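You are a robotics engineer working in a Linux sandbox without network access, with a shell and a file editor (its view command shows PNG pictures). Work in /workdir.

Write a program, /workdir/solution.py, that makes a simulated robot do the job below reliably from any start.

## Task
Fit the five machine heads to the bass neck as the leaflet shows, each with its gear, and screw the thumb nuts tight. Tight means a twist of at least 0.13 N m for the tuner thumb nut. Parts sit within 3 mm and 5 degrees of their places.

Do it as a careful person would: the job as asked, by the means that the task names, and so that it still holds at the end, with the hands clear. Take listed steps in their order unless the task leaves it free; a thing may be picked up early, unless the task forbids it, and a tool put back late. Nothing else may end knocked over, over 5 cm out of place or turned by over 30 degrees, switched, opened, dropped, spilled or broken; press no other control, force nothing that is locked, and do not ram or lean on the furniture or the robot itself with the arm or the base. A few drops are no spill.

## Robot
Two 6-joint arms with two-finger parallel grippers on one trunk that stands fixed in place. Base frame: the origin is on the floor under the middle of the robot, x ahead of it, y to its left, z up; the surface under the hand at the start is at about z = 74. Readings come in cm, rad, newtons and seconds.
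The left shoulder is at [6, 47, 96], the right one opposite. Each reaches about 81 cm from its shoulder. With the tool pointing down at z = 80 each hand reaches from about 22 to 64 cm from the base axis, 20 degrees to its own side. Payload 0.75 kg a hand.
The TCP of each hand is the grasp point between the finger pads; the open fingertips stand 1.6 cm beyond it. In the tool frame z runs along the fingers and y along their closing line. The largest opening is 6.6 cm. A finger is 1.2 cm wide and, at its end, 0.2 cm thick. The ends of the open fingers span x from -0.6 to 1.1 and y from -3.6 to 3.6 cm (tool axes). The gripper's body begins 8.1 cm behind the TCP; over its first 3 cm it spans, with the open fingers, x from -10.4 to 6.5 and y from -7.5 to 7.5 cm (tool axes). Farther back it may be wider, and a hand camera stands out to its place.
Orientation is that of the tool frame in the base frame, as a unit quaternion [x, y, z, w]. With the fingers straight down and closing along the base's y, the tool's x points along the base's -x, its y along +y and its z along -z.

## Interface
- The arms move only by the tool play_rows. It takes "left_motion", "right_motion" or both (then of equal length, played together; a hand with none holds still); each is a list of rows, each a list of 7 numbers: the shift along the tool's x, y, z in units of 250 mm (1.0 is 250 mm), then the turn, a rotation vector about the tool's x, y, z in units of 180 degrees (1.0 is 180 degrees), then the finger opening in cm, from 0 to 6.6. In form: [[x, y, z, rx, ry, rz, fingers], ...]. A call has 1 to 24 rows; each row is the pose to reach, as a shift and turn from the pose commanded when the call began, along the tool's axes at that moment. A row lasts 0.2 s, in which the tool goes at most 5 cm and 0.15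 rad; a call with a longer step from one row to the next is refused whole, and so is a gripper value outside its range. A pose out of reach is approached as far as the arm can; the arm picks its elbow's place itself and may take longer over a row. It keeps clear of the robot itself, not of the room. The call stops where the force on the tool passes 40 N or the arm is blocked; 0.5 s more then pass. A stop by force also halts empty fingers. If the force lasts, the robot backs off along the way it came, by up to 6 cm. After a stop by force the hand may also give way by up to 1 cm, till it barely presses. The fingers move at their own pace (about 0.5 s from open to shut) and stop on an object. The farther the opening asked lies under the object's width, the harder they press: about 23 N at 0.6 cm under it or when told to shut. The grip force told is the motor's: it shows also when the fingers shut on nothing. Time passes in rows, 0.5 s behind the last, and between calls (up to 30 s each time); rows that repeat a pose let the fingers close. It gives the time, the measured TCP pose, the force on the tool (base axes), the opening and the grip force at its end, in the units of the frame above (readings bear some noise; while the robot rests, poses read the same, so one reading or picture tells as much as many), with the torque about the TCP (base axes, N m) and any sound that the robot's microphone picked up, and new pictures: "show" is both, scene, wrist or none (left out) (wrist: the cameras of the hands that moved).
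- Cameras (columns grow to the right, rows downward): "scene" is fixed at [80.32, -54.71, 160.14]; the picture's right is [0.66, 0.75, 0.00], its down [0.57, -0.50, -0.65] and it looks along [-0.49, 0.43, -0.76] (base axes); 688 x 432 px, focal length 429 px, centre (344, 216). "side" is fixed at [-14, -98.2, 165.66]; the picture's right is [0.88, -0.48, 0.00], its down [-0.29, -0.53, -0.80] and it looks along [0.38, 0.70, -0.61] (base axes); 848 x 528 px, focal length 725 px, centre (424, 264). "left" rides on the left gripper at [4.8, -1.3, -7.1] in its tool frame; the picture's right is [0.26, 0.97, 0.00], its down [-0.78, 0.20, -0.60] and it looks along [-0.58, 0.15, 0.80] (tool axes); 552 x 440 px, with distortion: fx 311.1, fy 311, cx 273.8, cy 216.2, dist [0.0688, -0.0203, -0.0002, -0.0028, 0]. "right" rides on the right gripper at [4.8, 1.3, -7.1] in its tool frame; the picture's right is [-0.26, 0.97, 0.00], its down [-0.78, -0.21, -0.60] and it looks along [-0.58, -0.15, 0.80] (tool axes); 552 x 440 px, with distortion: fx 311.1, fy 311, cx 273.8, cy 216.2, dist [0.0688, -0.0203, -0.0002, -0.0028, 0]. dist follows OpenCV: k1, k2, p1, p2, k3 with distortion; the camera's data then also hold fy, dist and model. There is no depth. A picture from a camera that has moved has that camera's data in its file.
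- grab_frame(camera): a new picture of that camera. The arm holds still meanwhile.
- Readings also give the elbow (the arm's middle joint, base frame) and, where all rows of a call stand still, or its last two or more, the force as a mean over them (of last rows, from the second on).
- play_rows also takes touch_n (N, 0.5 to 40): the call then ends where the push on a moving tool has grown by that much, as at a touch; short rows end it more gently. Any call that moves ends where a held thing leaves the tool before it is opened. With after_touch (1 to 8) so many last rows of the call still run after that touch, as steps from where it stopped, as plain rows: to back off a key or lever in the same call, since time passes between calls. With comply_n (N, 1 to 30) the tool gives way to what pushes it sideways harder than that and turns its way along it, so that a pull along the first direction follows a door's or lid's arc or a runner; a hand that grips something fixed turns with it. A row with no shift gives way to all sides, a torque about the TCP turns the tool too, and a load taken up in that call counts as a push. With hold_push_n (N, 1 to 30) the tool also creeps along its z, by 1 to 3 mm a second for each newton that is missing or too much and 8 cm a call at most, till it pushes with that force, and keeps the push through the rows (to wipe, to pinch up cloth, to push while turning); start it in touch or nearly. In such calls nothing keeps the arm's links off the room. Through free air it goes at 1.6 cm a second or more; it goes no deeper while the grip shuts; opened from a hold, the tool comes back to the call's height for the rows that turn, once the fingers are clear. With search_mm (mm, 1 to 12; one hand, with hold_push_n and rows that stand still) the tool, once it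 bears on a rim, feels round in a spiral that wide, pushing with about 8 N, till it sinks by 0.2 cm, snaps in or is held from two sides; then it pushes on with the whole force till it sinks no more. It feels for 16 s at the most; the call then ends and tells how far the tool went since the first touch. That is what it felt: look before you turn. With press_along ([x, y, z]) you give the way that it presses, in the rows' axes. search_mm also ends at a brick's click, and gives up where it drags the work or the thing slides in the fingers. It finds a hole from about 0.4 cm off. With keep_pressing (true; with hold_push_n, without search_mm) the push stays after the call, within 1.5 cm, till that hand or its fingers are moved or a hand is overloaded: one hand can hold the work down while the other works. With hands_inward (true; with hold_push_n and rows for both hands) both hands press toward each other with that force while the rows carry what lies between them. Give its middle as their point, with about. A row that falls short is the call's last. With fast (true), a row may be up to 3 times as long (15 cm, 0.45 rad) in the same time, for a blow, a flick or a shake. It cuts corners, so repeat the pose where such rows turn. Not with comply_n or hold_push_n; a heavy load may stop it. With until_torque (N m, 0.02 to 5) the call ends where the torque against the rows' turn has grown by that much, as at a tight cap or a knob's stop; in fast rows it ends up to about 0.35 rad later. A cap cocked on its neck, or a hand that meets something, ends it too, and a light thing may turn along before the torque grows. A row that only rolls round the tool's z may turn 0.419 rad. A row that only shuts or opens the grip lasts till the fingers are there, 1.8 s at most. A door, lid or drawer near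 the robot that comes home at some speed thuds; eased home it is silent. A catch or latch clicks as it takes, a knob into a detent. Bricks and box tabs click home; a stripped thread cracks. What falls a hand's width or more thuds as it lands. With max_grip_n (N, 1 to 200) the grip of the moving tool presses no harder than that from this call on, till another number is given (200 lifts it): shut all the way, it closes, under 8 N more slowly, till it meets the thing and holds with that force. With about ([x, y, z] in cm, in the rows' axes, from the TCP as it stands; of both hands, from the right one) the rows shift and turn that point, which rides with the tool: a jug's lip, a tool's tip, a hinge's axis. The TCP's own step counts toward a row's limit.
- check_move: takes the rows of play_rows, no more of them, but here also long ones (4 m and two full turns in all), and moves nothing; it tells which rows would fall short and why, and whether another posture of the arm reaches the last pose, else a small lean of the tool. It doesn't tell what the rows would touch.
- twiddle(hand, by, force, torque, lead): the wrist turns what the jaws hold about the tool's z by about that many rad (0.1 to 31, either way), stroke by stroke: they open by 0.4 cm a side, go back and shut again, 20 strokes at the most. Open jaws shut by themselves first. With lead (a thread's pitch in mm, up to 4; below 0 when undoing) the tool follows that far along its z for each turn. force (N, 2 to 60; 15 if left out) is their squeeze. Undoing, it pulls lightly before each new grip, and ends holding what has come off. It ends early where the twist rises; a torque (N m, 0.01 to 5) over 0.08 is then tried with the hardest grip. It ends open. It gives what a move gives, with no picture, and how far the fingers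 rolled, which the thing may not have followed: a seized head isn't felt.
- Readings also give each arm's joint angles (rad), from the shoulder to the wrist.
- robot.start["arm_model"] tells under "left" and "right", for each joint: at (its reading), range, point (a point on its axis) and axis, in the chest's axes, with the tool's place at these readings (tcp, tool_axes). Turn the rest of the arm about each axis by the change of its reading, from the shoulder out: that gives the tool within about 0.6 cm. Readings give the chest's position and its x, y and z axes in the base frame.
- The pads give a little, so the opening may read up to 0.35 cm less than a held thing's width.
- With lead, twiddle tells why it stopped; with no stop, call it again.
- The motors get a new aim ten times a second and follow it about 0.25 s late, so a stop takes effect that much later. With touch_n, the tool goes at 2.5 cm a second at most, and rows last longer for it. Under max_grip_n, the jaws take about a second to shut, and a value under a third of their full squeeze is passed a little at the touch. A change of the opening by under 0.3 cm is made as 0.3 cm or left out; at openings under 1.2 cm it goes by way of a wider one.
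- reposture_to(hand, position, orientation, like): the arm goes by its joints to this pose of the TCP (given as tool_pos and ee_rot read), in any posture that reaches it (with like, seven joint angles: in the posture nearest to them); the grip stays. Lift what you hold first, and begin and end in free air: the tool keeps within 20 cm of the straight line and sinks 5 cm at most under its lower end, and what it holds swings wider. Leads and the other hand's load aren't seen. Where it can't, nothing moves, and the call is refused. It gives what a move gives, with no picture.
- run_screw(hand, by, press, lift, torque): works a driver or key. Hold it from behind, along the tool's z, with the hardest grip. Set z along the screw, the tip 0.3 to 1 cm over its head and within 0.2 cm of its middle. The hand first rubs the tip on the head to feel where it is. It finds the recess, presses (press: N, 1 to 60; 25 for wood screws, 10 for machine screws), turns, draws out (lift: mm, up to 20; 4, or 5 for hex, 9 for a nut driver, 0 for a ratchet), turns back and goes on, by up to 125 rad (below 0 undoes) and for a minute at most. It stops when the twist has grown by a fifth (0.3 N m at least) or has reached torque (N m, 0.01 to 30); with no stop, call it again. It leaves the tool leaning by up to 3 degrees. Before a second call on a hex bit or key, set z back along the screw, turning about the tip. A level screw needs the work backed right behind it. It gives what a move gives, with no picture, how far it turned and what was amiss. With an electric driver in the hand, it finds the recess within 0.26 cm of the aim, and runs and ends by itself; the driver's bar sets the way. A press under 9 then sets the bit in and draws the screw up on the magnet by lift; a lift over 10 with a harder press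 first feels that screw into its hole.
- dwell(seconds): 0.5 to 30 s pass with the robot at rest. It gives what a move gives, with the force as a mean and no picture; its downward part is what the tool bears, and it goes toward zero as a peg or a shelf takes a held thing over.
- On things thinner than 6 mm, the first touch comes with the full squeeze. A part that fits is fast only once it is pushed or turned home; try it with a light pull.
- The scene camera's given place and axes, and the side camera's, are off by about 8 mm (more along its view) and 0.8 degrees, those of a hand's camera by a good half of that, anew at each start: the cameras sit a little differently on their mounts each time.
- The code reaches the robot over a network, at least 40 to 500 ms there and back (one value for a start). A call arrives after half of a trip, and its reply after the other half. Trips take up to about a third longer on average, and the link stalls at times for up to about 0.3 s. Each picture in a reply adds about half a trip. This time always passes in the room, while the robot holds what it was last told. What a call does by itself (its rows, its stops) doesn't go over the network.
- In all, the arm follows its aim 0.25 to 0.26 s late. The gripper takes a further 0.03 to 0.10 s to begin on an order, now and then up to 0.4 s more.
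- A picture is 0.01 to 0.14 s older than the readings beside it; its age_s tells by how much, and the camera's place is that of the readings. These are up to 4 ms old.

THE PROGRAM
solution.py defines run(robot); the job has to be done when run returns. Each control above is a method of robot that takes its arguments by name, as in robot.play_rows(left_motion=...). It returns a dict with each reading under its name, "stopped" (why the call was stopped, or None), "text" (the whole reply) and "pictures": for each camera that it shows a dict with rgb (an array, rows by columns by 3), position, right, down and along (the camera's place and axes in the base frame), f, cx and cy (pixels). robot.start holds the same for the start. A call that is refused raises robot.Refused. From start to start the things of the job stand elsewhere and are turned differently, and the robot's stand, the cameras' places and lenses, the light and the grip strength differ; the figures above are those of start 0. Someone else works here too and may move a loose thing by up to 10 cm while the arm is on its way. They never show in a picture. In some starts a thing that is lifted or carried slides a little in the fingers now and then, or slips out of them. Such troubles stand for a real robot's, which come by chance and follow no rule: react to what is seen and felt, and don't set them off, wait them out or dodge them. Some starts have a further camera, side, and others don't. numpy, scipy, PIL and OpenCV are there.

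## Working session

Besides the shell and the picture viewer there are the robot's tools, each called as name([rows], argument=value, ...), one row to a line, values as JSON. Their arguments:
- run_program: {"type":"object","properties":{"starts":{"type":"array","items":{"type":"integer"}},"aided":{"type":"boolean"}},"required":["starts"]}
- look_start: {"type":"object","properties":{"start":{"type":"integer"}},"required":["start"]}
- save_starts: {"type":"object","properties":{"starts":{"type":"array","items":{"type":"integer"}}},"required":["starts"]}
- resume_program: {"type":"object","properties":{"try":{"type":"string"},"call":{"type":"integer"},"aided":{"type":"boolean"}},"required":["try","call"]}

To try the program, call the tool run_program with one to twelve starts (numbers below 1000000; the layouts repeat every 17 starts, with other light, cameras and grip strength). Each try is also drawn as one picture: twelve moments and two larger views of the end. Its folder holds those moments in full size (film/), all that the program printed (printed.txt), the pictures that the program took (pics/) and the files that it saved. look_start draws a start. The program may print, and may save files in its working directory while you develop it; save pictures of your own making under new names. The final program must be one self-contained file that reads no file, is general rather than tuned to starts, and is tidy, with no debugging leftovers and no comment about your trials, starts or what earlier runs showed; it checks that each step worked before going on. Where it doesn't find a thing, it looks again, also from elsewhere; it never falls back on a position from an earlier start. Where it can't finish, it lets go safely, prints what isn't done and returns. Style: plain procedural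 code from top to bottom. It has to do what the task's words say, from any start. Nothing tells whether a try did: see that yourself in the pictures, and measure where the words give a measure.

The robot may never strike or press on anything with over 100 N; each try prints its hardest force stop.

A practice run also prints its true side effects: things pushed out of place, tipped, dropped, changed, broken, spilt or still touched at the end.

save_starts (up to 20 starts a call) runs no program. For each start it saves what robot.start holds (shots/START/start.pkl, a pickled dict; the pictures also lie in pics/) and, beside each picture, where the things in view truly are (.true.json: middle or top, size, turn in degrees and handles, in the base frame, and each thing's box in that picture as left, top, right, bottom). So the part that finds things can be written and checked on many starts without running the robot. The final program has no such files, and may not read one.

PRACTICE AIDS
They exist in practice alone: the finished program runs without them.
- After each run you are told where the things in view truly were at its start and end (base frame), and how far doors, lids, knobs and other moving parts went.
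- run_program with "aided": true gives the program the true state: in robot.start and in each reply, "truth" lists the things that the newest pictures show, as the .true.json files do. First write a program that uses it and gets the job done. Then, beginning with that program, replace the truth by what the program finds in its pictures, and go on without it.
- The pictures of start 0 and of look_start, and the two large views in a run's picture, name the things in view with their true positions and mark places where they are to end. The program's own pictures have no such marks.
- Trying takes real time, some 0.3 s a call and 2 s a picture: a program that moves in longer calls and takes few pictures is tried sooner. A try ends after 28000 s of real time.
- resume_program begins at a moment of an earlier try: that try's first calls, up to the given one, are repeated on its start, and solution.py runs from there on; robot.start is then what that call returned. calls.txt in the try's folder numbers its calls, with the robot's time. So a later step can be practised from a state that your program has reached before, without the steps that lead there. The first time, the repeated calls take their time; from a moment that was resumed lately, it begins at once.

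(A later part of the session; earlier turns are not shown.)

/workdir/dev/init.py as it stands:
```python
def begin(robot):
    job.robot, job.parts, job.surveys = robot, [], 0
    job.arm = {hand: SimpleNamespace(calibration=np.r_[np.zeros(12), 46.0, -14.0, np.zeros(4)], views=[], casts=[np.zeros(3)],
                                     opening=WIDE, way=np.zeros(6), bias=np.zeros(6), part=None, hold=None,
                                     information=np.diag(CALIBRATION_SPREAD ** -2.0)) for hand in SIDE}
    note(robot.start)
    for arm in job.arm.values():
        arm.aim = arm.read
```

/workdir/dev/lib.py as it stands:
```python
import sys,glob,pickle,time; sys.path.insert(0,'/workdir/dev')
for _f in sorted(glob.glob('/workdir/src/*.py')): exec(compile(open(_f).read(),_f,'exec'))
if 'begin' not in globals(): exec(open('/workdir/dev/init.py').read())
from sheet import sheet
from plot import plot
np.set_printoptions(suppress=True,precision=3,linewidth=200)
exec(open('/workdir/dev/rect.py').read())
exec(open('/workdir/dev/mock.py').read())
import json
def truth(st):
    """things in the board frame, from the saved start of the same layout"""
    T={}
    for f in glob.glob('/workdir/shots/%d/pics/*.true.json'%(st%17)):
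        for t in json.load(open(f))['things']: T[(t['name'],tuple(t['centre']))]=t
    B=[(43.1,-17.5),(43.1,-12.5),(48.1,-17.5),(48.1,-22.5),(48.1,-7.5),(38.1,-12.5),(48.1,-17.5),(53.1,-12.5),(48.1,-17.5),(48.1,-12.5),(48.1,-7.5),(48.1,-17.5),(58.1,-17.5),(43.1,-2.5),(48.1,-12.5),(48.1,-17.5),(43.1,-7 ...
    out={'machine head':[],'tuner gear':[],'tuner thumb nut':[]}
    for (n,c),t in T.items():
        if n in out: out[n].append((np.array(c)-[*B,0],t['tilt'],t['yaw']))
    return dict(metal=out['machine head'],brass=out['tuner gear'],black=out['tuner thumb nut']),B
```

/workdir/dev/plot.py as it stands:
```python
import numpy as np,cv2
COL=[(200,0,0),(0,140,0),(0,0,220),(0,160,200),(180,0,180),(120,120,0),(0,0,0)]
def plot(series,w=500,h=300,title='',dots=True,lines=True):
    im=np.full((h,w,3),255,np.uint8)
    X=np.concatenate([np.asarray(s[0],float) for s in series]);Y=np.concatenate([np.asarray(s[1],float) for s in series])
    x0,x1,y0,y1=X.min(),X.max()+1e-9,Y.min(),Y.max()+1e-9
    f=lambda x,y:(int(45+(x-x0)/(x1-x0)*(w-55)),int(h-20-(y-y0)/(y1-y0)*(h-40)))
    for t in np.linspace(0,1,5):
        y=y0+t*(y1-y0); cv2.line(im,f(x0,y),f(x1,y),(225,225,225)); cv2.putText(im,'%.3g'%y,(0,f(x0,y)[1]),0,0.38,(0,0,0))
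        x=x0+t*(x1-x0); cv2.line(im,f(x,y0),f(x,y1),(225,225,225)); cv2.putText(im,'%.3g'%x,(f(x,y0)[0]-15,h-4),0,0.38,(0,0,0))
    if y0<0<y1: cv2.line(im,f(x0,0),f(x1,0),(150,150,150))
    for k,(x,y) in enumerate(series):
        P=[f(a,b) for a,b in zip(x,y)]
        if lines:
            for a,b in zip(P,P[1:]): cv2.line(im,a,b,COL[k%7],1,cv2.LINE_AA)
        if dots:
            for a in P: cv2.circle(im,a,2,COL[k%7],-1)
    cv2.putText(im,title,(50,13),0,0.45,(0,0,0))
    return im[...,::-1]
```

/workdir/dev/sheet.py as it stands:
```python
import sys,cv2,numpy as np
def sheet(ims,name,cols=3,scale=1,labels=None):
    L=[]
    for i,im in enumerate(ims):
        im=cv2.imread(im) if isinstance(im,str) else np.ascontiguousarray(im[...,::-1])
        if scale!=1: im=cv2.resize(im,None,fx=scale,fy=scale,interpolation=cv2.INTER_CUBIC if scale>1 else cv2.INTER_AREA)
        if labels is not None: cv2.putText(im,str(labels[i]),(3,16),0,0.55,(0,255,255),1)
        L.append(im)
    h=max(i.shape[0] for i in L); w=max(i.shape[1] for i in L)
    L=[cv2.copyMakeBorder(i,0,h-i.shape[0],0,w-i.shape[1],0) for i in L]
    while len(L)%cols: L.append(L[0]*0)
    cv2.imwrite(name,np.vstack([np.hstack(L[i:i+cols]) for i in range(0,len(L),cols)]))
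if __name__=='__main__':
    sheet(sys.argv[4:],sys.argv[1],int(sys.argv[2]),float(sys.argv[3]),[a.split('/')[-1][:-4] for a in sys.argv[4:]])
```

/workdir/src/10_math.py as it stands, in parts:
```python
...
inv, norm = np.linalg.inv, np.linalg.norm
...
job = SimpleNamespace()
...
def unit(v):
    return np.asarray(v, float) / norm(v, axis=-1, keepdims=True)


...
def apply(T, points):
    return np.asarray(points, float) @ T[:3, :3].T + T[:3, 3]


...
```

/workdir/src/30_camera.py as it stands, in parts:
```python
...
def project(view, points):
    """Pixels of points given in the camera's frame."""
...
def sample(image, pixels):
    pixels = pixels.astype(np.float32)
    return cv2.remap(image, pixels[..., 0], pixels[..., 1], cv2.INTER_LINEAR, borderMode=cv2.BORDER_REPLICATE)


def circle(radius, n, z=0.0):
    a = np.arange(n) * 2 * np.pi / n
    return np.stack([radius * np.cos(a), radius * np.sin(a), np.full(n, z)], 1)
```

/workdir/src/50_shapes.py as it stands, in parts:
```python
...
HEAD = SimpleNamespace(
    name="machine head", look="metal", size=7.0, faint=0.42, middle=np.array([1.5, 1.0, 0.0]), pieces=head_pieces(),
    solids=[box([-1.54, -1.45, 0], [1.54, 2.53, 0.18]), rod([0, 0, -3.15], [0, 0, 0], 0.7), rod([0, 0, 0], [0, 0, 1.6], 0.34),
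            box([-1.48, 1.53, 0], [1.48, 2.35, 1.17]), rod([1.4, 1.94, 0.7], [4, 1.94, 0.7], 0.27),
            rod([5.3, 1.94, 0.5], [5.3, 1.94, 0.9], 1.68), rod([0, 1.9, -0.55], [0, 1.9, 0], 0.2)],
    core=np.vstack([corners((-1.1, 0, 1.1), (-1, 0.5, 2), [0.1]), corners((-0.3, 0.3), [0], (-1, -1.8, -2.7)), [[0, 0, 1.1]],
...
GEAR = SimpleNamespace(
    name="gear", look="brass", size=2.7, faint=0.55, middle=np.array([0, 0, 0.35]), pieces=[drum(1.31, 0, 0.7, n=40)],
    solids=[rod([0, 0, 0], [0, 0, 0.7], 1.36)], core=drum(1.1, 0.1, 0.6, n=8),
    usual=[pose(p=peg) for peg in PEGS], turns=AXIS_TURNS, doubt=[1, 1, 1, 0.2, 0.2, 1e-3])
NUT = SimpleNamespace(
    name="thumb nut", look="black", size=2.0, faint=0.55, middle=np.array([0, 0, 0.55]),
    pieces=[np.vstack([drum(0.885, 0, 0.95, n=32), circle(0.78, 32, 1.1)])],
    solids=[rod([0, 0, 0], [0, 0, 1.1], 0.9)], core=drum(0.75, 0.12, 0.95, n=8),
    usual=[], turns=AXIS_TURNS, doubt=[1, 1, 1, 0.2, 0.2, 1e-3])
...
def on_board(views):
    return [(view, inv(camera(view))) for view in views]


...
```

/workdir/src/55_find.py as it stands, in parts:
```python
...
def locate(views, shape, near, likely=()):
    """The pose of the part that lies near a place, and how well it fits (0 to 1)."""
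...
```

```bash
cd /workdir && rm -f v/a.png && cat > /tmp/a.py <<'E'
exec(open('/workdir/dev/lib.py').read())
ims=[];lab=[]
for st in (10,12,15):
    d=pickle.load(open('runs/024_start%d/log.pkl'%st,'rb')); job.arm=d['arm']
    for e in d['log']:
        if e['shape']=='black':
            v=e['view']; L=apply(inv(e['C'])@e['H'],NUT.middle); p=project(v,L); r=int(2.0*311/L[2])
            im=cv2.getRectSubPix(v.rgb,(2*r,2*r),tuple(map(float,p))); im=cv2.resize(im,(160,160),interpolation=cv2.INTER_CUBIC)
            ims.append((255*(im/255.)**0.6).astype(np.uint8)); lab.append('%d %d %.0f'%(st,e['n'],L[2]))
sheet(ims,'v/a.png',9,labels=lab)
E
python3 /tmp/a.py
```

```text
(no output)
```

View /workdir/v/a.png

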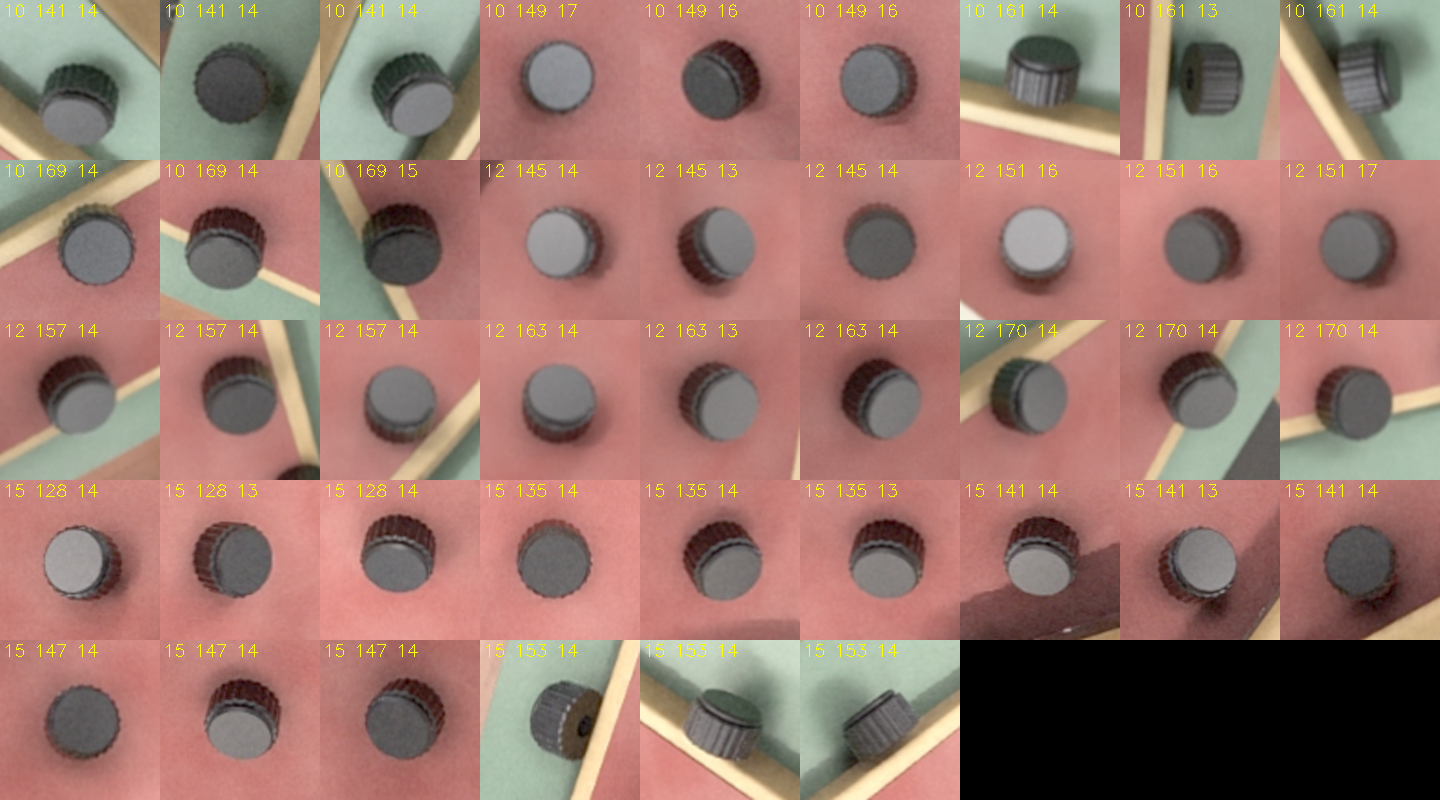

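```bash
cd /workdir && cat > /tmp/a.py <<'E'
exec(open('/workdir/dev/lib.py').read())
def holey(views,T):
    out=[]
    for z,n in ((0,-1),(1.1,1)):
        r=[]
        for v,M in on_board(views):
            P=M@T; c=apply(P,[0,0,z]); cos=-unit(c)@P[:3,2]*n
            if cos>0.3:
                g=v.rgb.mean(2,dtype=np.float32)
                a=sample(g,project(v,apply(P,circle(0.13,8,z)))[None]).mean(); b=np.median(sample(g,project(v,apply(P,circle(0.52,16,z)))[None]))
                r.append((round(cos,2),round(float(1-a/b),2)))
        out.append(r)
    return out
for st in (10,12,15):
    d=pickle.load(open('runs/024_start%d/log.pkl'%st,'rb')); job.arm=d['arm']; tr,B=truth(st); G={}
    for e in d['log']: G.setdefault(e['part'],[]).append(e)
    for es in G.values():
        sh=dict(metal=HEAD,brass=GEAR,black=NUT)[es[0]['shape']]; V=[e['view'] for e in es]
        T,q=locate(V,sh,apply(es[0]['H'],sh.middle),[es[0]['H']])
        m=apply(T,[2.67,1.08,-0.8] if sh is HEAD else sh.middle); x=min(tr[sh.look],key=lambda x:norm(x[0]-m))
        print(st,sh.look,'q%.2f'%q,(m-x[0]).round(2),'t%.0f/%.0f'%(np.degrees(np.arccos(T[2,2])),x[1]),holey(V,T) if sh is NUT else '')
E
python3 /tmp/a.py | sed 's/np.float64//g'
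```

```text
10 metal q0.14 [-2.43 -0.66  3.3 ] t79/3 
10 metal q0.72 [-0.07 -0.02  0.15] t56/57 
10 metal q0.67 [-0.04 -0.07 -0.01] t57/58 
10 metal q0.60 [ 0.    0.   -0.04] t58/58 
10 metal q0.66 [-0.05  0.05 -0.09] t58/58 
10 brass q0.73 [-0.05 -0.02  0.  ] t1/0 
10 brass q0.70 [-0.02 -0.01  0.02] t2/0 
10 brass q0.22 [19.78 44.8   6.81] t61/0 
10 black q0.90 [-0.05  0.04  0.12] t4/0 [[], [((0.61), 0.0), ((0.96), -0.0), ((0.69), 0.03)]]
10 black q0.80 [-0.03  0.01 -0.02] t3/0 [[], [((0.98), 0.03), ((0.74), -0.02), ((0.94), 0.01)]]
10 black q0.72 [ 0.09 -0.02  0.1 ] t80/90 [[((0.31), 0.05)], [((0.53), 0.31)]]
10 black q0.84 [-0.04 -0.02  0.07] t7/0 [[], [((0.97), 0.03), ((0.62), 0.04), ((0.7), 0.02)]]
12 metal q0.81 [ 0.06 -0.01 -0.01] t34/35 
12 metal q0.85 [-0.03 -0.04  0.01] t57/58 
12 metal q0.68 [-0.03 -0.06  0.01] t58/58 
12 metal q0.76 [-0.04 -0.03 -0.03] t57/58 
12 metal q0.20 [  1.15 -20.28   3.09] t70/58 
12 brass q0.69 [ 0.01  0.03 -0.02] t3/0 
12 brass q0.72 [0.01 0.02 0.02] t3/0 
12 brass q0.33 [17.51 37.74  2.26] t19/0 
12 brass q0.28 [17.49 52.01  2.37] t11/0 
12 black q0.71 [-0.09  0.02  0.06] t50/0 [[], [((0.82), -0.34), ((0.54), -0.01), ((0.36), -0.02)]]
12 black q0.68 [ 0.04 -0.03  0.14] t54/0 [[], [((0.33), -0.01), ((0.48), -0.06), ((0.51), -0.06)]]
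12 black q0.85 [ 0.01  0.08 -0.04] t10/0 [[], [((0.62), 0.01), ((0.68), -0.01), ((0.94), -0.02)]]
12 black q0.85 [ 0.02  0.07 -0.04] t3/0 [[], [((0.84), 0.0), ((0.85), -0.02), ((0.67), -0.02)]]
12 black q0.84 [ 0.03  0.07 -0.02] t8/0 [[], [((0.61), -0.0), ((0.64), -0.01), ((0.88), -0.02)]]
15 metal q0.76 [-0.02 -0.02  0.  ] t57/58 
15 metal q0.65 [ 0.02 -0.02 -0.02] t57/58 
15 metal q0.64 [ 0.02 -0.   -0.01] t58/58 
15 metal q0.70 [ 0.07 -0.01 -0.03] t58/58 
15 brass q0.74 [ 0.07 -0.01 -0.01] t1/0 
15 brass q0.74 [ 0.04 -0.01 -0.  ] t5/0 
15 black q0.64 [ 0.1  -0.01 -0.11] t104/0 [[((0.37), 0.01), ((0.37), 0.08)], [((0.44), 0.07)]]
15 black q0.68 [-0.03  0.04  0.04] t55/0 [[], [((0.34), 0.01), ((0.4), -0.05), ((0.97), -0.48)]]
15 black q0.88 [ 0.09 -0.04  0.04] t7/0 [[], [((0.8), 0.01), ((0.88), 0.02), ((0.97), -0.02)]]
15 black q0.85 [0.05 0.01 0.01] t7/0 [[], [((1.0), 0.06), ((0.68), -0.0), ((0.77), 0.03)]]
15 black q0.78 [ 0.13 -0.   -0.08] t108/107 [[((0.57), 0.69)], []]
```

```bash
cd /workdir && ls && wc -l src/*.py dev/*.py && cat src/10_math.py src/20_arm.py
```

```text
dev
exp
old
pics
runs
shots
solution.py
src
start0
v
  100 src/10_math.py
  157 src/20_arm.py
   80 src/30_camera.py
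  169 src/35_room.py
  114 src/40_holes.py
   92 src/45_survey.py
  153 src/50_shapes.py
  120 src/55_find.py
   28 dev/arm.py
   62 dev/ba.py
   42 dev/ba2.py
   48 dev/base0.py
    9 dev/build.py
   59 dev/fit0.py
    8 dev/init.py
   21 dev/kin0.py
   33 dev/kin1.py
   19 dev/lib.py
   25 dev/mock.py
   19 dev/plot.py
   22 dev/rect.py
   14 dev/sheet.py
   13 dev/show.py
   25 dev/t1.py
   29 dev/t2.py
   18 dev/t3.py
   45 dev/tools.py
   45 dev/vis0.py
 1569 total
"""Fit five machine heads, their gears and their thumb nuts to the bass neck.

Lengths are in cm. Places are given in the board's frame: its origin is on the floor under
the middle of the work board, x runs across the board away from the robot, y along it toward
the headstock, z up. Each arm is calibrated against the holes in the headstock and the racks.
"""
from types import SimpleNamespace

import cv2
import numpy as np
from scipy import ndimage
from scipy.spatial.transform import Rotation

inv, norm = np.linalg.inv, np.linalg.norm
UP = np.array([0.0, 0.0, 1.0])
DOWN = np.diag([-1.0, 1.0, -1.0])
job = SimpleNamespace()


class Trouble(Exception):
    """A step that did not work."""


# ---------------------------------------------------------------- poses

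def turn(vector):
    return cv2.Rodrigues(np.asarray(vector, float))[0]


def turn_of(R):
    return Rotation.from_matrix(R[..., :3, :3]).as_rotvec()


def rot_x(a):
    return turn([a, 0, 0])


def rot_y(a):
    return turn([0, a, 0])


def rot_z(a):
    return turn([0, 0, a])


def unit(v):
    return np.asarray(v, float) / norm(v, axis=-1, keepdims=True)


def wrap(a):
    return (a + np.pi) % (2 * np.pi) - np.pi


def pose(R=np.eye(3), p=(0, 0, 0)):
    T = np.eye(4)
    T[:3, :3], T[:3, 3] = R, p
    return T


def shifted(T, by):
    return pose(p=by) @ T


def turned(T, vector, about):
    R = turn(vector)
    return pose(R, about - R @ about) @ T


def nudged(T, x):
    """T moved in its own axes by a shift x[:3] and a turn x[3:]."""
    return T @ pose(turn(x[3:6]), x[:3])


def apply(T, points):
    return np.asarray(points, float) @ T[:3, :3].T + T[:3, 3]


def blend(A, B, share):
    R = turn(turn_of(B[:3, :3] @ A[:3, :3].T) * share) @ A[:3, :3]
    return pose(R, A[:3, 3] + (B[:3, 3] - A[:3, 3]) * share)


def gap(A, B):
    """Distance and angle between two poses."""
    cos = (np.trace(A[:3, :3].T @ B[:3, :3]) - 1) / 2
    return norm(A[:3, 3] - B[:3, 3]), np.arccos(np.clip(cos, -1, 1))


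def solve(residual, x, spread, scale, rounds=4):
    """Robust least squares with a Gaussian prior about zero; gives x and its information."""
    x, prior = np.array(x, float), np.diag(1 / np.square(spread))
    for _ in range(rounds):
        r = residual(x)
        J = np.stack([(residual(x + 1e-5 * e) - r) / 1e-5 for e in np.eye(len(x))], 1) / scale
        w = 1 / (1 + (r / (2 * scale)) ** 2)
        information = J.T @ (J * w[:, None]) + prior
        x -= np.linalg.solve(information, J.T @ (w * r / scale) + prior @ x)
    return x, information


# ---------------------------------------------------------------- the arms

SIDE = {"left": -1, "right": 1}
OTHER = {"left": "right", "right": "left"}
UPPER_ARM, FOREARM, HAND, ELBOW_OFFSET = 30.59, 30.0, 19.975, 0.1974
LOWEST = np.array([-2.9, -1.7, 0.50, -2.9, 0.22, -2.95])
HIGHEST = np.array([2.9, 1.17, 2.95, 2.9, 2.12, 2.95])
FRICTION = np.array([4.5, 14.0, 2.0, 1.0, 0.5, 2.5]) / 1000   # rad by which a joint trails its aim
WIDE = 6.6


def shoulder(hand):
    return np.array([6.0, -47.0 * SIDE[hand], 96.0])


def links(hand, q):
    """Axis and place of each joint, and the tool's pose, in the base frame."""
    s, start = SIDE[hand], shoulder(hand)
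    A = rot_z(s * q[0])
    elbow = start + A @ rot_y(q[1] + ELBOW_OFFSET)[:, 2] * UPPER_ARM
    B = A @ rot_y(q[1] + q[2])
    wrist = elbow + B[:, 2] * FOREARM
    C = B @ rot_z(s * q[3])
    R = C @ rot_y(q[4]) @ rot_z(s * q[5])
    axes = np.array([s * UP, A[:, 1], A[:, 1], s * B[:, 2], C[:, 1], s * R[:, 2]])
    return axes, np.array([start, start, elbow, wrist, wrist, wrist]), pose(R, wrist + R[:, 2] * HAND)


def forward(hand, q):
    return links(hand, q)[2]


def jacobian(hand, q):
    axes, places, T = links(hand, q)
    return np.vstack([np.cross(axes, T[:3, 3] - places).T, axes.T])


def inverse(hand, T):
    """Joint angles for one or many tool poses in the base frame; a stretched arm if too far."""
    s = SIDE[hand]
    w = T[..., :3, 3] - T[..., :3, 2] * HAND - shoulder(hand)
    d = norm(w, axis=-1)
    swing, slope = np.arctan2(w[..., 1], w[..., 0]), np.arccos(w[..., 2] / d)
    a = np.arccos(np.clip((UPPER_ARM ** 2 + d * d - FOREARM ** 2) / (2 * UPPER_ARM * d), -1, 1))
    b = np.arccos(np.clip((FOREARM ** 2 + d * d - UPPER_ARM ** 2) / (2 * FOREARM * d), -1, 1))
    forearm = Rotation.from_euler("ZY", np.stack([swing, slope + b], -1)).as_matrix()
    M = np.swapaxes(forearm, -1, -2) @ T[..., :3, :3]
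    return np.stack([s * swing, slope - a - ELBOW_OFFSET, a + b + ELBOW_OFFSET,
                     s * np.arctan2(M[..., 1, 2], M[..., 0, 2]), np.arccos(np.clip(M[..., 2, 2], -1, 1)),
                     s * np.arctan2(M[..., 2, 1], -M[..., 2, 0])], -1)


def slack(q):
    """How far the joint nearest to the end of its useful range is from it."""
    return np.minimum(q - LOWEST, HIGHEST - q).min(-1)


def true_pose(hand, q, calibration=None):
    """Where the tool truly is on the board when its joints read q."""
    c = job.arm[hand].calibration if calibration is None else calibration
    return shifted(forward(hand, q + c[:6]), -c[12:15])


def joints_for(hand, T):
    """The joint readings that truly put the tool at T."""
    c = job.arm[hand].calibration
    return inverse(hand, shifted(T, c[12:15])) - c[:6]


def tool(hand):
    return true_pose(hand, job.arm[hand].q)


def note(reply):
    job.reply = reply
    for hand, arm in job.arm.items():
        arm.read = pose(Rotation.from_quat(reply[hand + "_ee_rot"]).as_matrix(), reply[hand + "_tool_pos"])
        arm.joints = np.delete(reply[hand + "_joint angles"], 2)
        arm.q, arm.width = reading(hand, arm.read), reply[hand + "_width"]
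        arm.force, arm.moment = np.array(reply[hand + "_contact_force"]), np.array(reply[hand + "_moment"])


def reading(hand, T):
    """The joint angles of a pose that the arm has just read, with its wrist bent as it is."""
    q = inverse(hand, T)
    if job.arm[hand].joints[4] < 0:
        q[3:] = wrap(q[3] + np.pi), -q[4], wrap(q[5] + np.pi)
    return q


def play(hand, aims, openings=None, **options):
    """Send tool aims (base frame) as rows. Gives the reason if the robot stopped."""
    arm = job.arm[hand]
    openings = np.broadcast_to(arm.opening if openings is None else openings, len(aims))
    show, done = options.pop("show", None), 0
    while done < len(aims):
        rows = []
        for aim, opening in zip(aims[done:done + 24], openings[done:]):
            D = inv(arm.aim) @ aim
            if norm(turn_of(D)) > 2.6:
                break
            rows.append([round(float(v), 8) for v in (*D[:3, 3] / 25, *turn_of(D) / np.pi, opening)])
        done += len(rows)
        if show and done == len(aims):
            options["show"] = show
        note(job.robot.play_rows(**{hand + "_motion": rows}, **options))
        arm.aim, arm.opening = aims[done - 1], rows[-1][6]
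        if job.reply["stopped"] or "out of reach" in job.reply["text"]:
            arm.aim, arm.bias = arm.read, np.zeros(6)
            return job.reply["stopped"] or "out of reach"
    return None


def aims_for(hand, path):
    """Aims that lead through these joint readings, each joint ahead by its friction and its usual miss."""
    arm = job.arm[hand]
    last, aims = arm.q.copy(), []
    for q in path:
        moves = abs(q - last) > 0.0003
        arm.way[moves], last[moves] = np.sign(q - last)[moves], q[moves]
        aim, before = forward(hand, q + arm.bias + arm.way * FRICTION), aims[-1] if aims else arm.aim
        steps = int(max(gap(before, aim) / np.array([4.8, 0.145]))) + 1
        aims += [blend(before, aim, (k + 1) / steps) for k in range(steps)]
    return aims


def follow(hand, path, opening=None, learn=0.6, **options):
    """Go through joint readings and learn from the miss at the end. Gives the reason if the robot stopped."""
    arm, aims = job.arm[hand], aims_for(hand, path)
    stopped = play(hand, aims + aims[-1:], opening, **options)
    if not stopped:
        J = jacobian(hand, arm.q) * np.repeat([1, 10], 3)[:, None]
        miss = np.linalg.solve(J.T @ J + np.eye(6), J.T @ J @ wrap(path[-1] - arm.q))
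        arm.bias = np.clip(arm.bias + learn * miss, -0.04, 0.04)
    return stopped


def between(start, goal, step):
    n = int(max(gap(start, goal) / np.array([step, 0.05 * step]))) + 1
    return np.array([blend(start, goal, (k + 1) / n) for k in range(n)])


def move(hand, goal, step=1.0, opening=None, learn=0.6, **options):
    """Move the tool straight to the goal."""
    path = joints_for(hand, between(tool(hand), goal, step))
    if abs(np.diff(np.vstack([job.arm[hand].q, path]), axis=0)).max() > 1:
        raise Trouble("the %s arm can't go straight there" % hand)
    stopped = follow(hand, path, opening, learn, **options)
    if stopped:
        raise Trouble("the %s hand was stopped: %s" % (hand, stopped))


def set_fingers(hand, opening, **options):
    play(hand, [job.arm[hand].aim] * 2, opening, **options)
    return job.arm[hand].width
```

```bash
cd /workdir && cat src/30_camera.py src/35_room.py
```

```text
# ---------------------------------------------------------------- pictures

def nominal_mount(hand):
    s = SIDE[hand]
    axes = [[-s * 0.2563, -0.776, -0.5766], [0.9666, -s * 0.2056, -s * 0.1527], [0, -0.5966, 0.8026]]
    return pose(Rotation.from_matrix(axes).as_matrix(), [4.8, 1.3 * s, -7.05])


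MOUNT = {hand: nominal_mount(hand) for hand in SIDE}
MAT_TINT = (0.65, -0.08)


def tints(rgb):
    """How much redder and how much bluer than green each pixel is."""
    level = np.log(rgb.astype(np.float32) + 6)
    return level[..., 0] - level[..., 1], level[..., 2] - level[..., 1]


def as_view(hand, picture):
    """A hand camera's picture together with the joint readings that belong to it."""
    arm = job.arm[hand]
    axes = Rotation.from_matrix(np.stack([picture[k] for k in ("right", "down", "along")], 1)).as_matrix()
    q = reading(hand, pose(axes @ MOUNT[hand][:3, :3].T, arm.read[:3, 3]))
    K = np.array([[picture["f"], 0, picture["cx"]], [0, picture["fy"], picture["cy"]], [0, 0, 1]])
    rgb = np.asarray(picture["rgb"], np.uint8)
    red, blue = tints(cv2.resize(rgb, None, fx=0.2, fy=0.2, interpolation=cv2.INTER_AREA))
    mat = (red > 0.4) & (abs(blue) < 0.22)
    if mat.mean() > 0.1:
        arm.casts.append([np.median(red[mat]) - MAT_TINT[0], 0, np.median(blue[mat]) - MAT_TINT[1]])
    return SimpleNamespace(hand=hand, q=q, width=arm.width, K=K, dist=np.array(picture["dist"], float), rgb=rgb, maps={},
                           gains=np.exp(-np.median(arm.casts[-15:], 0)).astype(np.float32),
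                           other=(job.arm[OTHER[hand]].q, job.arm[OTHER[hand]].width))


def snap(hand):
    play(hand, [job.arm[hand].aim], show="wrist")
    return as_view(hand, job.reply["pictures"][hand])


def mount(hand, calibration=None):
    c = job.arm[hand].calibration if calibration is None else calibration
    return nudged(MOUNT[hand], c[6:12])


def camera(view, calibration=None):
    return true_pose(view.hand, view.q, calibration) @ mount(view.hand, calibration)


def project(view, points):
    """Pixels of points given in the camera's frame."""
    depth = np.maximum(points[..., 2], 0.3)
    x, y = points[..., 0] / depth, points[..., 1] / depth
    k1, k2, p1, p2 = view.dist[:4]
    r = np.minimum(x * x + y * y, 2.0)
    g = 1 + k1 * r + k2 * r * r
    flat = np.stack([x * g + 2 * p1 * x * y + p2 * (r + 2 * x * x), y * g + p1 * (r + 2 * y * y) + 2 * p2 * x * y], -1)
    return flat * np.diag(view.K)[:2] + view.K[:2, 2]


def on_level(view, C, pixels, z):
    """Where the rays through these pixels meet the level z."""
    flat = cv2.undistortPoints(np.asarray(pixels, float).reshape(-1, 1, 2), view.K, view.dist)[:, 0]
    rays = np.c_[flat, np.ones(len(flat))] @ C[:3, :3].T
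    return C[:3, 3] + rays * ((z - C[2, 3]) / np.minimum(rays[:, 2], -0.02))[:, None]


def in_frame(view, pixels, margin=3):
    return ((pixels > margin) & (pixels < np.array(view.rgb.shape[1::-1]) - 1 - margin)).all(-1)


def sample(image, pixels):
    pixels = pixels.astype(np.float32)
    return cv2.remap(image, pixels[..., 0], pixels[..., 1], cv2.INTER_LINEAR, borderMode=cv2.BORDER_REPLICATE)


def circle(radius, n, z=0.0):
    a = np.arange(n) * 2 * np.pi / n
    return np.stack([radius * np.cos(a), radius * np.sin(a), np.full(n, z)], 1)


# ---------------------------------------------------------------- keeping clear

def box(low, high):
    low, high = np.array(low, float), np.array(high, float)
    return SimpleNamespace(T=pose(p=(low + high) / 2), half=(high - low) / 2, round=False)


def rod(start, end, radius):
    start, end = np.array(start, float), np.array(end, float)
    R = Rotation.align_vectors([end - start], [UP])[0].as_matrix()
    return SimpleNamespace(T=pose(R, (start + end) / 2), half=np.array([radius, radius, norm(end - start) / 2]), round=True)


def placed(T, solids):
    return [SimpleNamespace(T=T @ s.T, half=s.half, round=s.round) for s in solids]


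def distance(solids, points, enough=6.0):
    """How far each point is from the nearest solid, up to enough; below zero inside one."""
    flat = points.reshape(-1, 3).astype(np.float32)
    least = np.full(len(flat), enough, np.float32)
    low, high = flat.min(0) - enough, flat.max(0) + enough
    for s in solids:
        reach = abs(s.T[:3, :3]) @ s.half
        if (s.T[:3, 3] - reach < high).all() and (s.T[:3, 3] + reach > low).all():
            x, y, z = abs(s.T[:3, :3].T.astype(np.float32) @ (flat - s.T[:3, 3].astype(np.float32)).T)
            a, b, c = s.half.astype(np.float32)
            x, y, z = (np.hypot(x, y) - a, -enough, z - c) if s.round else (x - a, y - b, z - c)
            outside = np.sqrt(np.maximum(x, 0) ** 2 + np.maximum(y, 0) ** 2 + np.maximum(z, 0) ** 2)
            least = np.minimum(least, outside + np.minimum(np.maximum(np.maximum(x, y), z), 0))
    return least.reshape(points.shape[:-1])


TABLE_TOP, MAT_TOP, RACK_TOP, NECK_TOP = 74.0, 75.3, 78.7, 79.2
PEGS = [np.array([-6.2, -3.5 - 5.6 * k, 76.1]) for k in range(5)]
BENCH = [box([-22, -200, 50], [200, 200, TABLE_TOP]), box([-17, -53, 60], [17, 53, MAT_TOP])]
NECK = [rod([3.95, y, NECK_TOP + 0.1 - r], [3.95, y + length, NECK_TOP + 0.1 - r], r)
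        for y, length, r in [(-12, 16, 2.7), (-24, 12, 2.9), (-36, 12, 3.2), (-53, 17, 3.7)]] + [
    box([0.3, -1.4, 75], [7.6, 1.4, 78.8]), box([0, 4, 77.5], [7.6, 6, NECK_TOP]), box([-1.2, 6, 77.5], [8.7, 14, NECK_TOP]),
    box([-0.7, 14, 77.5], [8.7, 22, NECK_TOP]), rod([3.6, 22.3, 75], [3.6, 22.3, NECK_TOP], 4.3)]
RACKS = [box([-6.1, 38.6, 75], [-1.9, 51.3, RACK_TOP]), box([9.9, 31.4, 75], [14.1, 51.3, RACK_TOP])]
LEAFLET, CLOTH = box([18, -25, 74], [45, 25, 100]), box([19, 25, 74], [45, 70, 80])
FURNITURE = BENCH + NECK + RACKS + [LEAFLET, CLOTH]
CLUTTER = box([-22, -60, 74], [18, 70, 81.8])   # all that may lie on the bench

# A finger in the tool's frame, from its tip back: z, least x, greatest x, thickness.
FINGER = np.array([[1.62, -0.12, 0.9, 0.17], [0, -0.8, 1.35, 0.68], [-2, -1.55, 1.95, 1.45],
                   [-4, -2.3, 2.55, 2.1], [-5.4, -2.7, 3.3, 2.25], [-6.3, -2.5, 3.1, 2.25]])
LEVELS = np.array([1.62, 1.1, 0.5, -0.2, -1, -2, -3, -4, -5.4, -6.3])
# The fingers' rail, the camera, the motor's housing and the wrist.
BODY = [box([-3.5, -7.6, -9.5], [2.7, 7.6, -7.3]), box([2.7, -2.5, -9], [6.7, 2.5, -6.6]),
        box([-11, -2.5, -13.7], [-3.5, 2.5, -9.3]), box([-4, -4, -22], [4, 4, -9.5])]


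def corners(xs, ys, zs):
    return np.array([[x, y, z] for x in xs for y in ys for z in zs], float)


def skin(solids, spacing):
    """Points on the surface of these solids."""
    points = []
    for s in solids:
        grid = corners(*[np.linspace(-1, 1, int(2 * half / spacing) + 2) for half in s.half])
        grid = grid[abs(grid).max(1) == 1]
        if s.round:
            grid[:, :2] *= (abs(grid[:, :2]).max(1) / (norm(grid[:, :2], axis=1) + 1e-9))[:, None]
        points.append(apply(s.T, grid * s.half))
    return np.vstack(points)


BODY_POINTS = np.vstack([skin(BODY[:3], 2.3), skin(BODY[3:], 6)])


def finger(side, opening, levels=LEVELS):
    rows = np.stack([np.interp(-levels, -FINGER[:, 0], column) for column in FINGER.T], 1)
    return np.array([[low + (high - low) * x, side * (opening / 2 + y * thick), z]
                     for z, low, high, thick in rows for x in (0, 0.5, 1) for y in (0, 1)])


def gripper_points(opening):
    return np.vstack([finger(-1, opening), finger(1, opening), BODY_POINTS])


def hand_points(hand, opening):
    """Points on the gripper and on what it holds."""
    arm = job.arm[hand]
    held = [apply(arm.hold, skin(arm.part.shape.solids, 1.0))] if arm.part else []
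    return np.vstack([gripper_points(opening)] + held)


def gripper_solids(opening):
    rings = [finger(side, opening).reshape(len(LEVELS), -1, 3) for side in (-1, 1)]
    return BODY + [box(f[k:k + 2].min((0, 1)), f[k:k + 2].max((0, 1))) for f in rings for k in range(len(LEVELS) - 1)]


def arm_solids(hand):
    arm = job.arm[hand]
    start, _, elbow, wrist = links(hand, arm.q + arm.calibration[:6])[1][:4] - arm.calibration[12:15] + [0, 0, 1e-6]
    held = placed(arm.hold, arm.part.shape.solids) if arm.part else []
    return [rod(start, elbow, 4.5), rod(elbow, wrist, 4.5)] + placed(tool(hand), gripper_solids(arm.width) + held)


def obstacles(but=None):
    """The furniture and the parts that no hand holds."""
    free = [p for p in job.parts if p is not but and all(p is not arm.part for arm in job.arm.values())]
    return FURNITURE + [s for p in free for s in placed(p.T, p.shape.solids)]


def room(poses, points, solids):
    """For each tool pose, how much room these points of the tool have; those farther back need more."""
    places = points @ np.swapaxes(poses[:, :3, :3], 1, 2) + poses[:, None, :3, 3]
    return (distance(solids, places) - 0.08 * np.clip(1.62 - points[:, 2], 0, 15)).min(1)


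def joint_way(a, b):
    n = int(abs(b - a).max() / 0.05) + 1
    return a + (b - a) * (np.arange(1, n + 1) / n)[:, None]


def thinned(hand, path):
    """As few of these joint readings as the longest row allows."""
    kept, poses, last, q = [], [forward(hand, q) for q in path], job.arm[hand].read, job.arm[hand].q
    for k, T in enumerate(poses):
        if k == len(path) - 1 or max(*gap(last, poses[k + 1]) / np.array([4.2, 0.125]), *abs(path[k + 1] - q) / 0.25) > 1:
            kept.append(path[k])
            last, q = T, path[k]
    return kept


def way_out(hand, q, rise, back):
    """Joint readings from q upward, and then back toward the shoulder."""
    T = true_pose(hand, q)
    home = unit((shoulder(hand) - forward(hand, q)[:3, 3]) * [1, 1, 0])
    shares = np.linspace(0, 1, int(rise + back) + 1)[1:, None]
    offsets = rise * np.sqrt(shares) * UP + back * shares ** 2 * home
    return np.vstack([q] + [joints_for(hand, shifted(T, by)) for by in offsets])


def travel(hand, goal, opening=None, **options):
    """Go to the goal, over whatever lies between."""
    arm = job.arm[hand]
    points = hand_points(hand, max(arm.width, opening or 0))
    ends = [arm.q, joints_for(hand, goal)]
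    near = obstacles() + arm_solids(OTHER[hand])
    need = min(1.0, *room(np.array([tool(hand), goal]), points, near) - 0.15)
    short = gap(tool(hand), goal)[0] < 8
    for rise, back in [(0, 0), (3, 0), (6, 0), (6, 4), (10, 0), (10, 6), (15, 4), (15, 12), (5, 15), (22, 12)]:
        outs = [way_out(hand, q, rise, back) for q in ends]
        if any(slack(out).min() < min(slack(out[0]), 0) - 0.08 or abs(np.diff(out, axis=0)).max(initial=0) > 0.6 for out in outs):
            continue
        across = joint_way(outs[0][-1], outs[1][-1])
        path = np.vstack([outs[0][1:], across, outs[1][-2::-1]])
        over = np.array([true_pose(hand, q) for q in across[::2]])
        if (short or room(over, points, [CLUTTER]).min() > 0.5) and \
                room(np.array([true_pose(hand, q) for q in path]), points, near).min() > need:
            stopped = follow(hand, thinned(hand, path), opening, **options)
            if stopped:
                raise Trouble("the %s hand was stopped: %s" % (hand, stopped))
            return
    raise Trouble("no free way for the %s hand" % hand)


def park(hand):
    s = SIDE[hand]
    goal = true_pose(hand, inverse(hand, pose(rot_z(s * 0.3) @ DOWN, [27, -s * 42, 100])))
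    if gap(tool(hand), goal)[0] > 3:
        travel(hand, goal)
```

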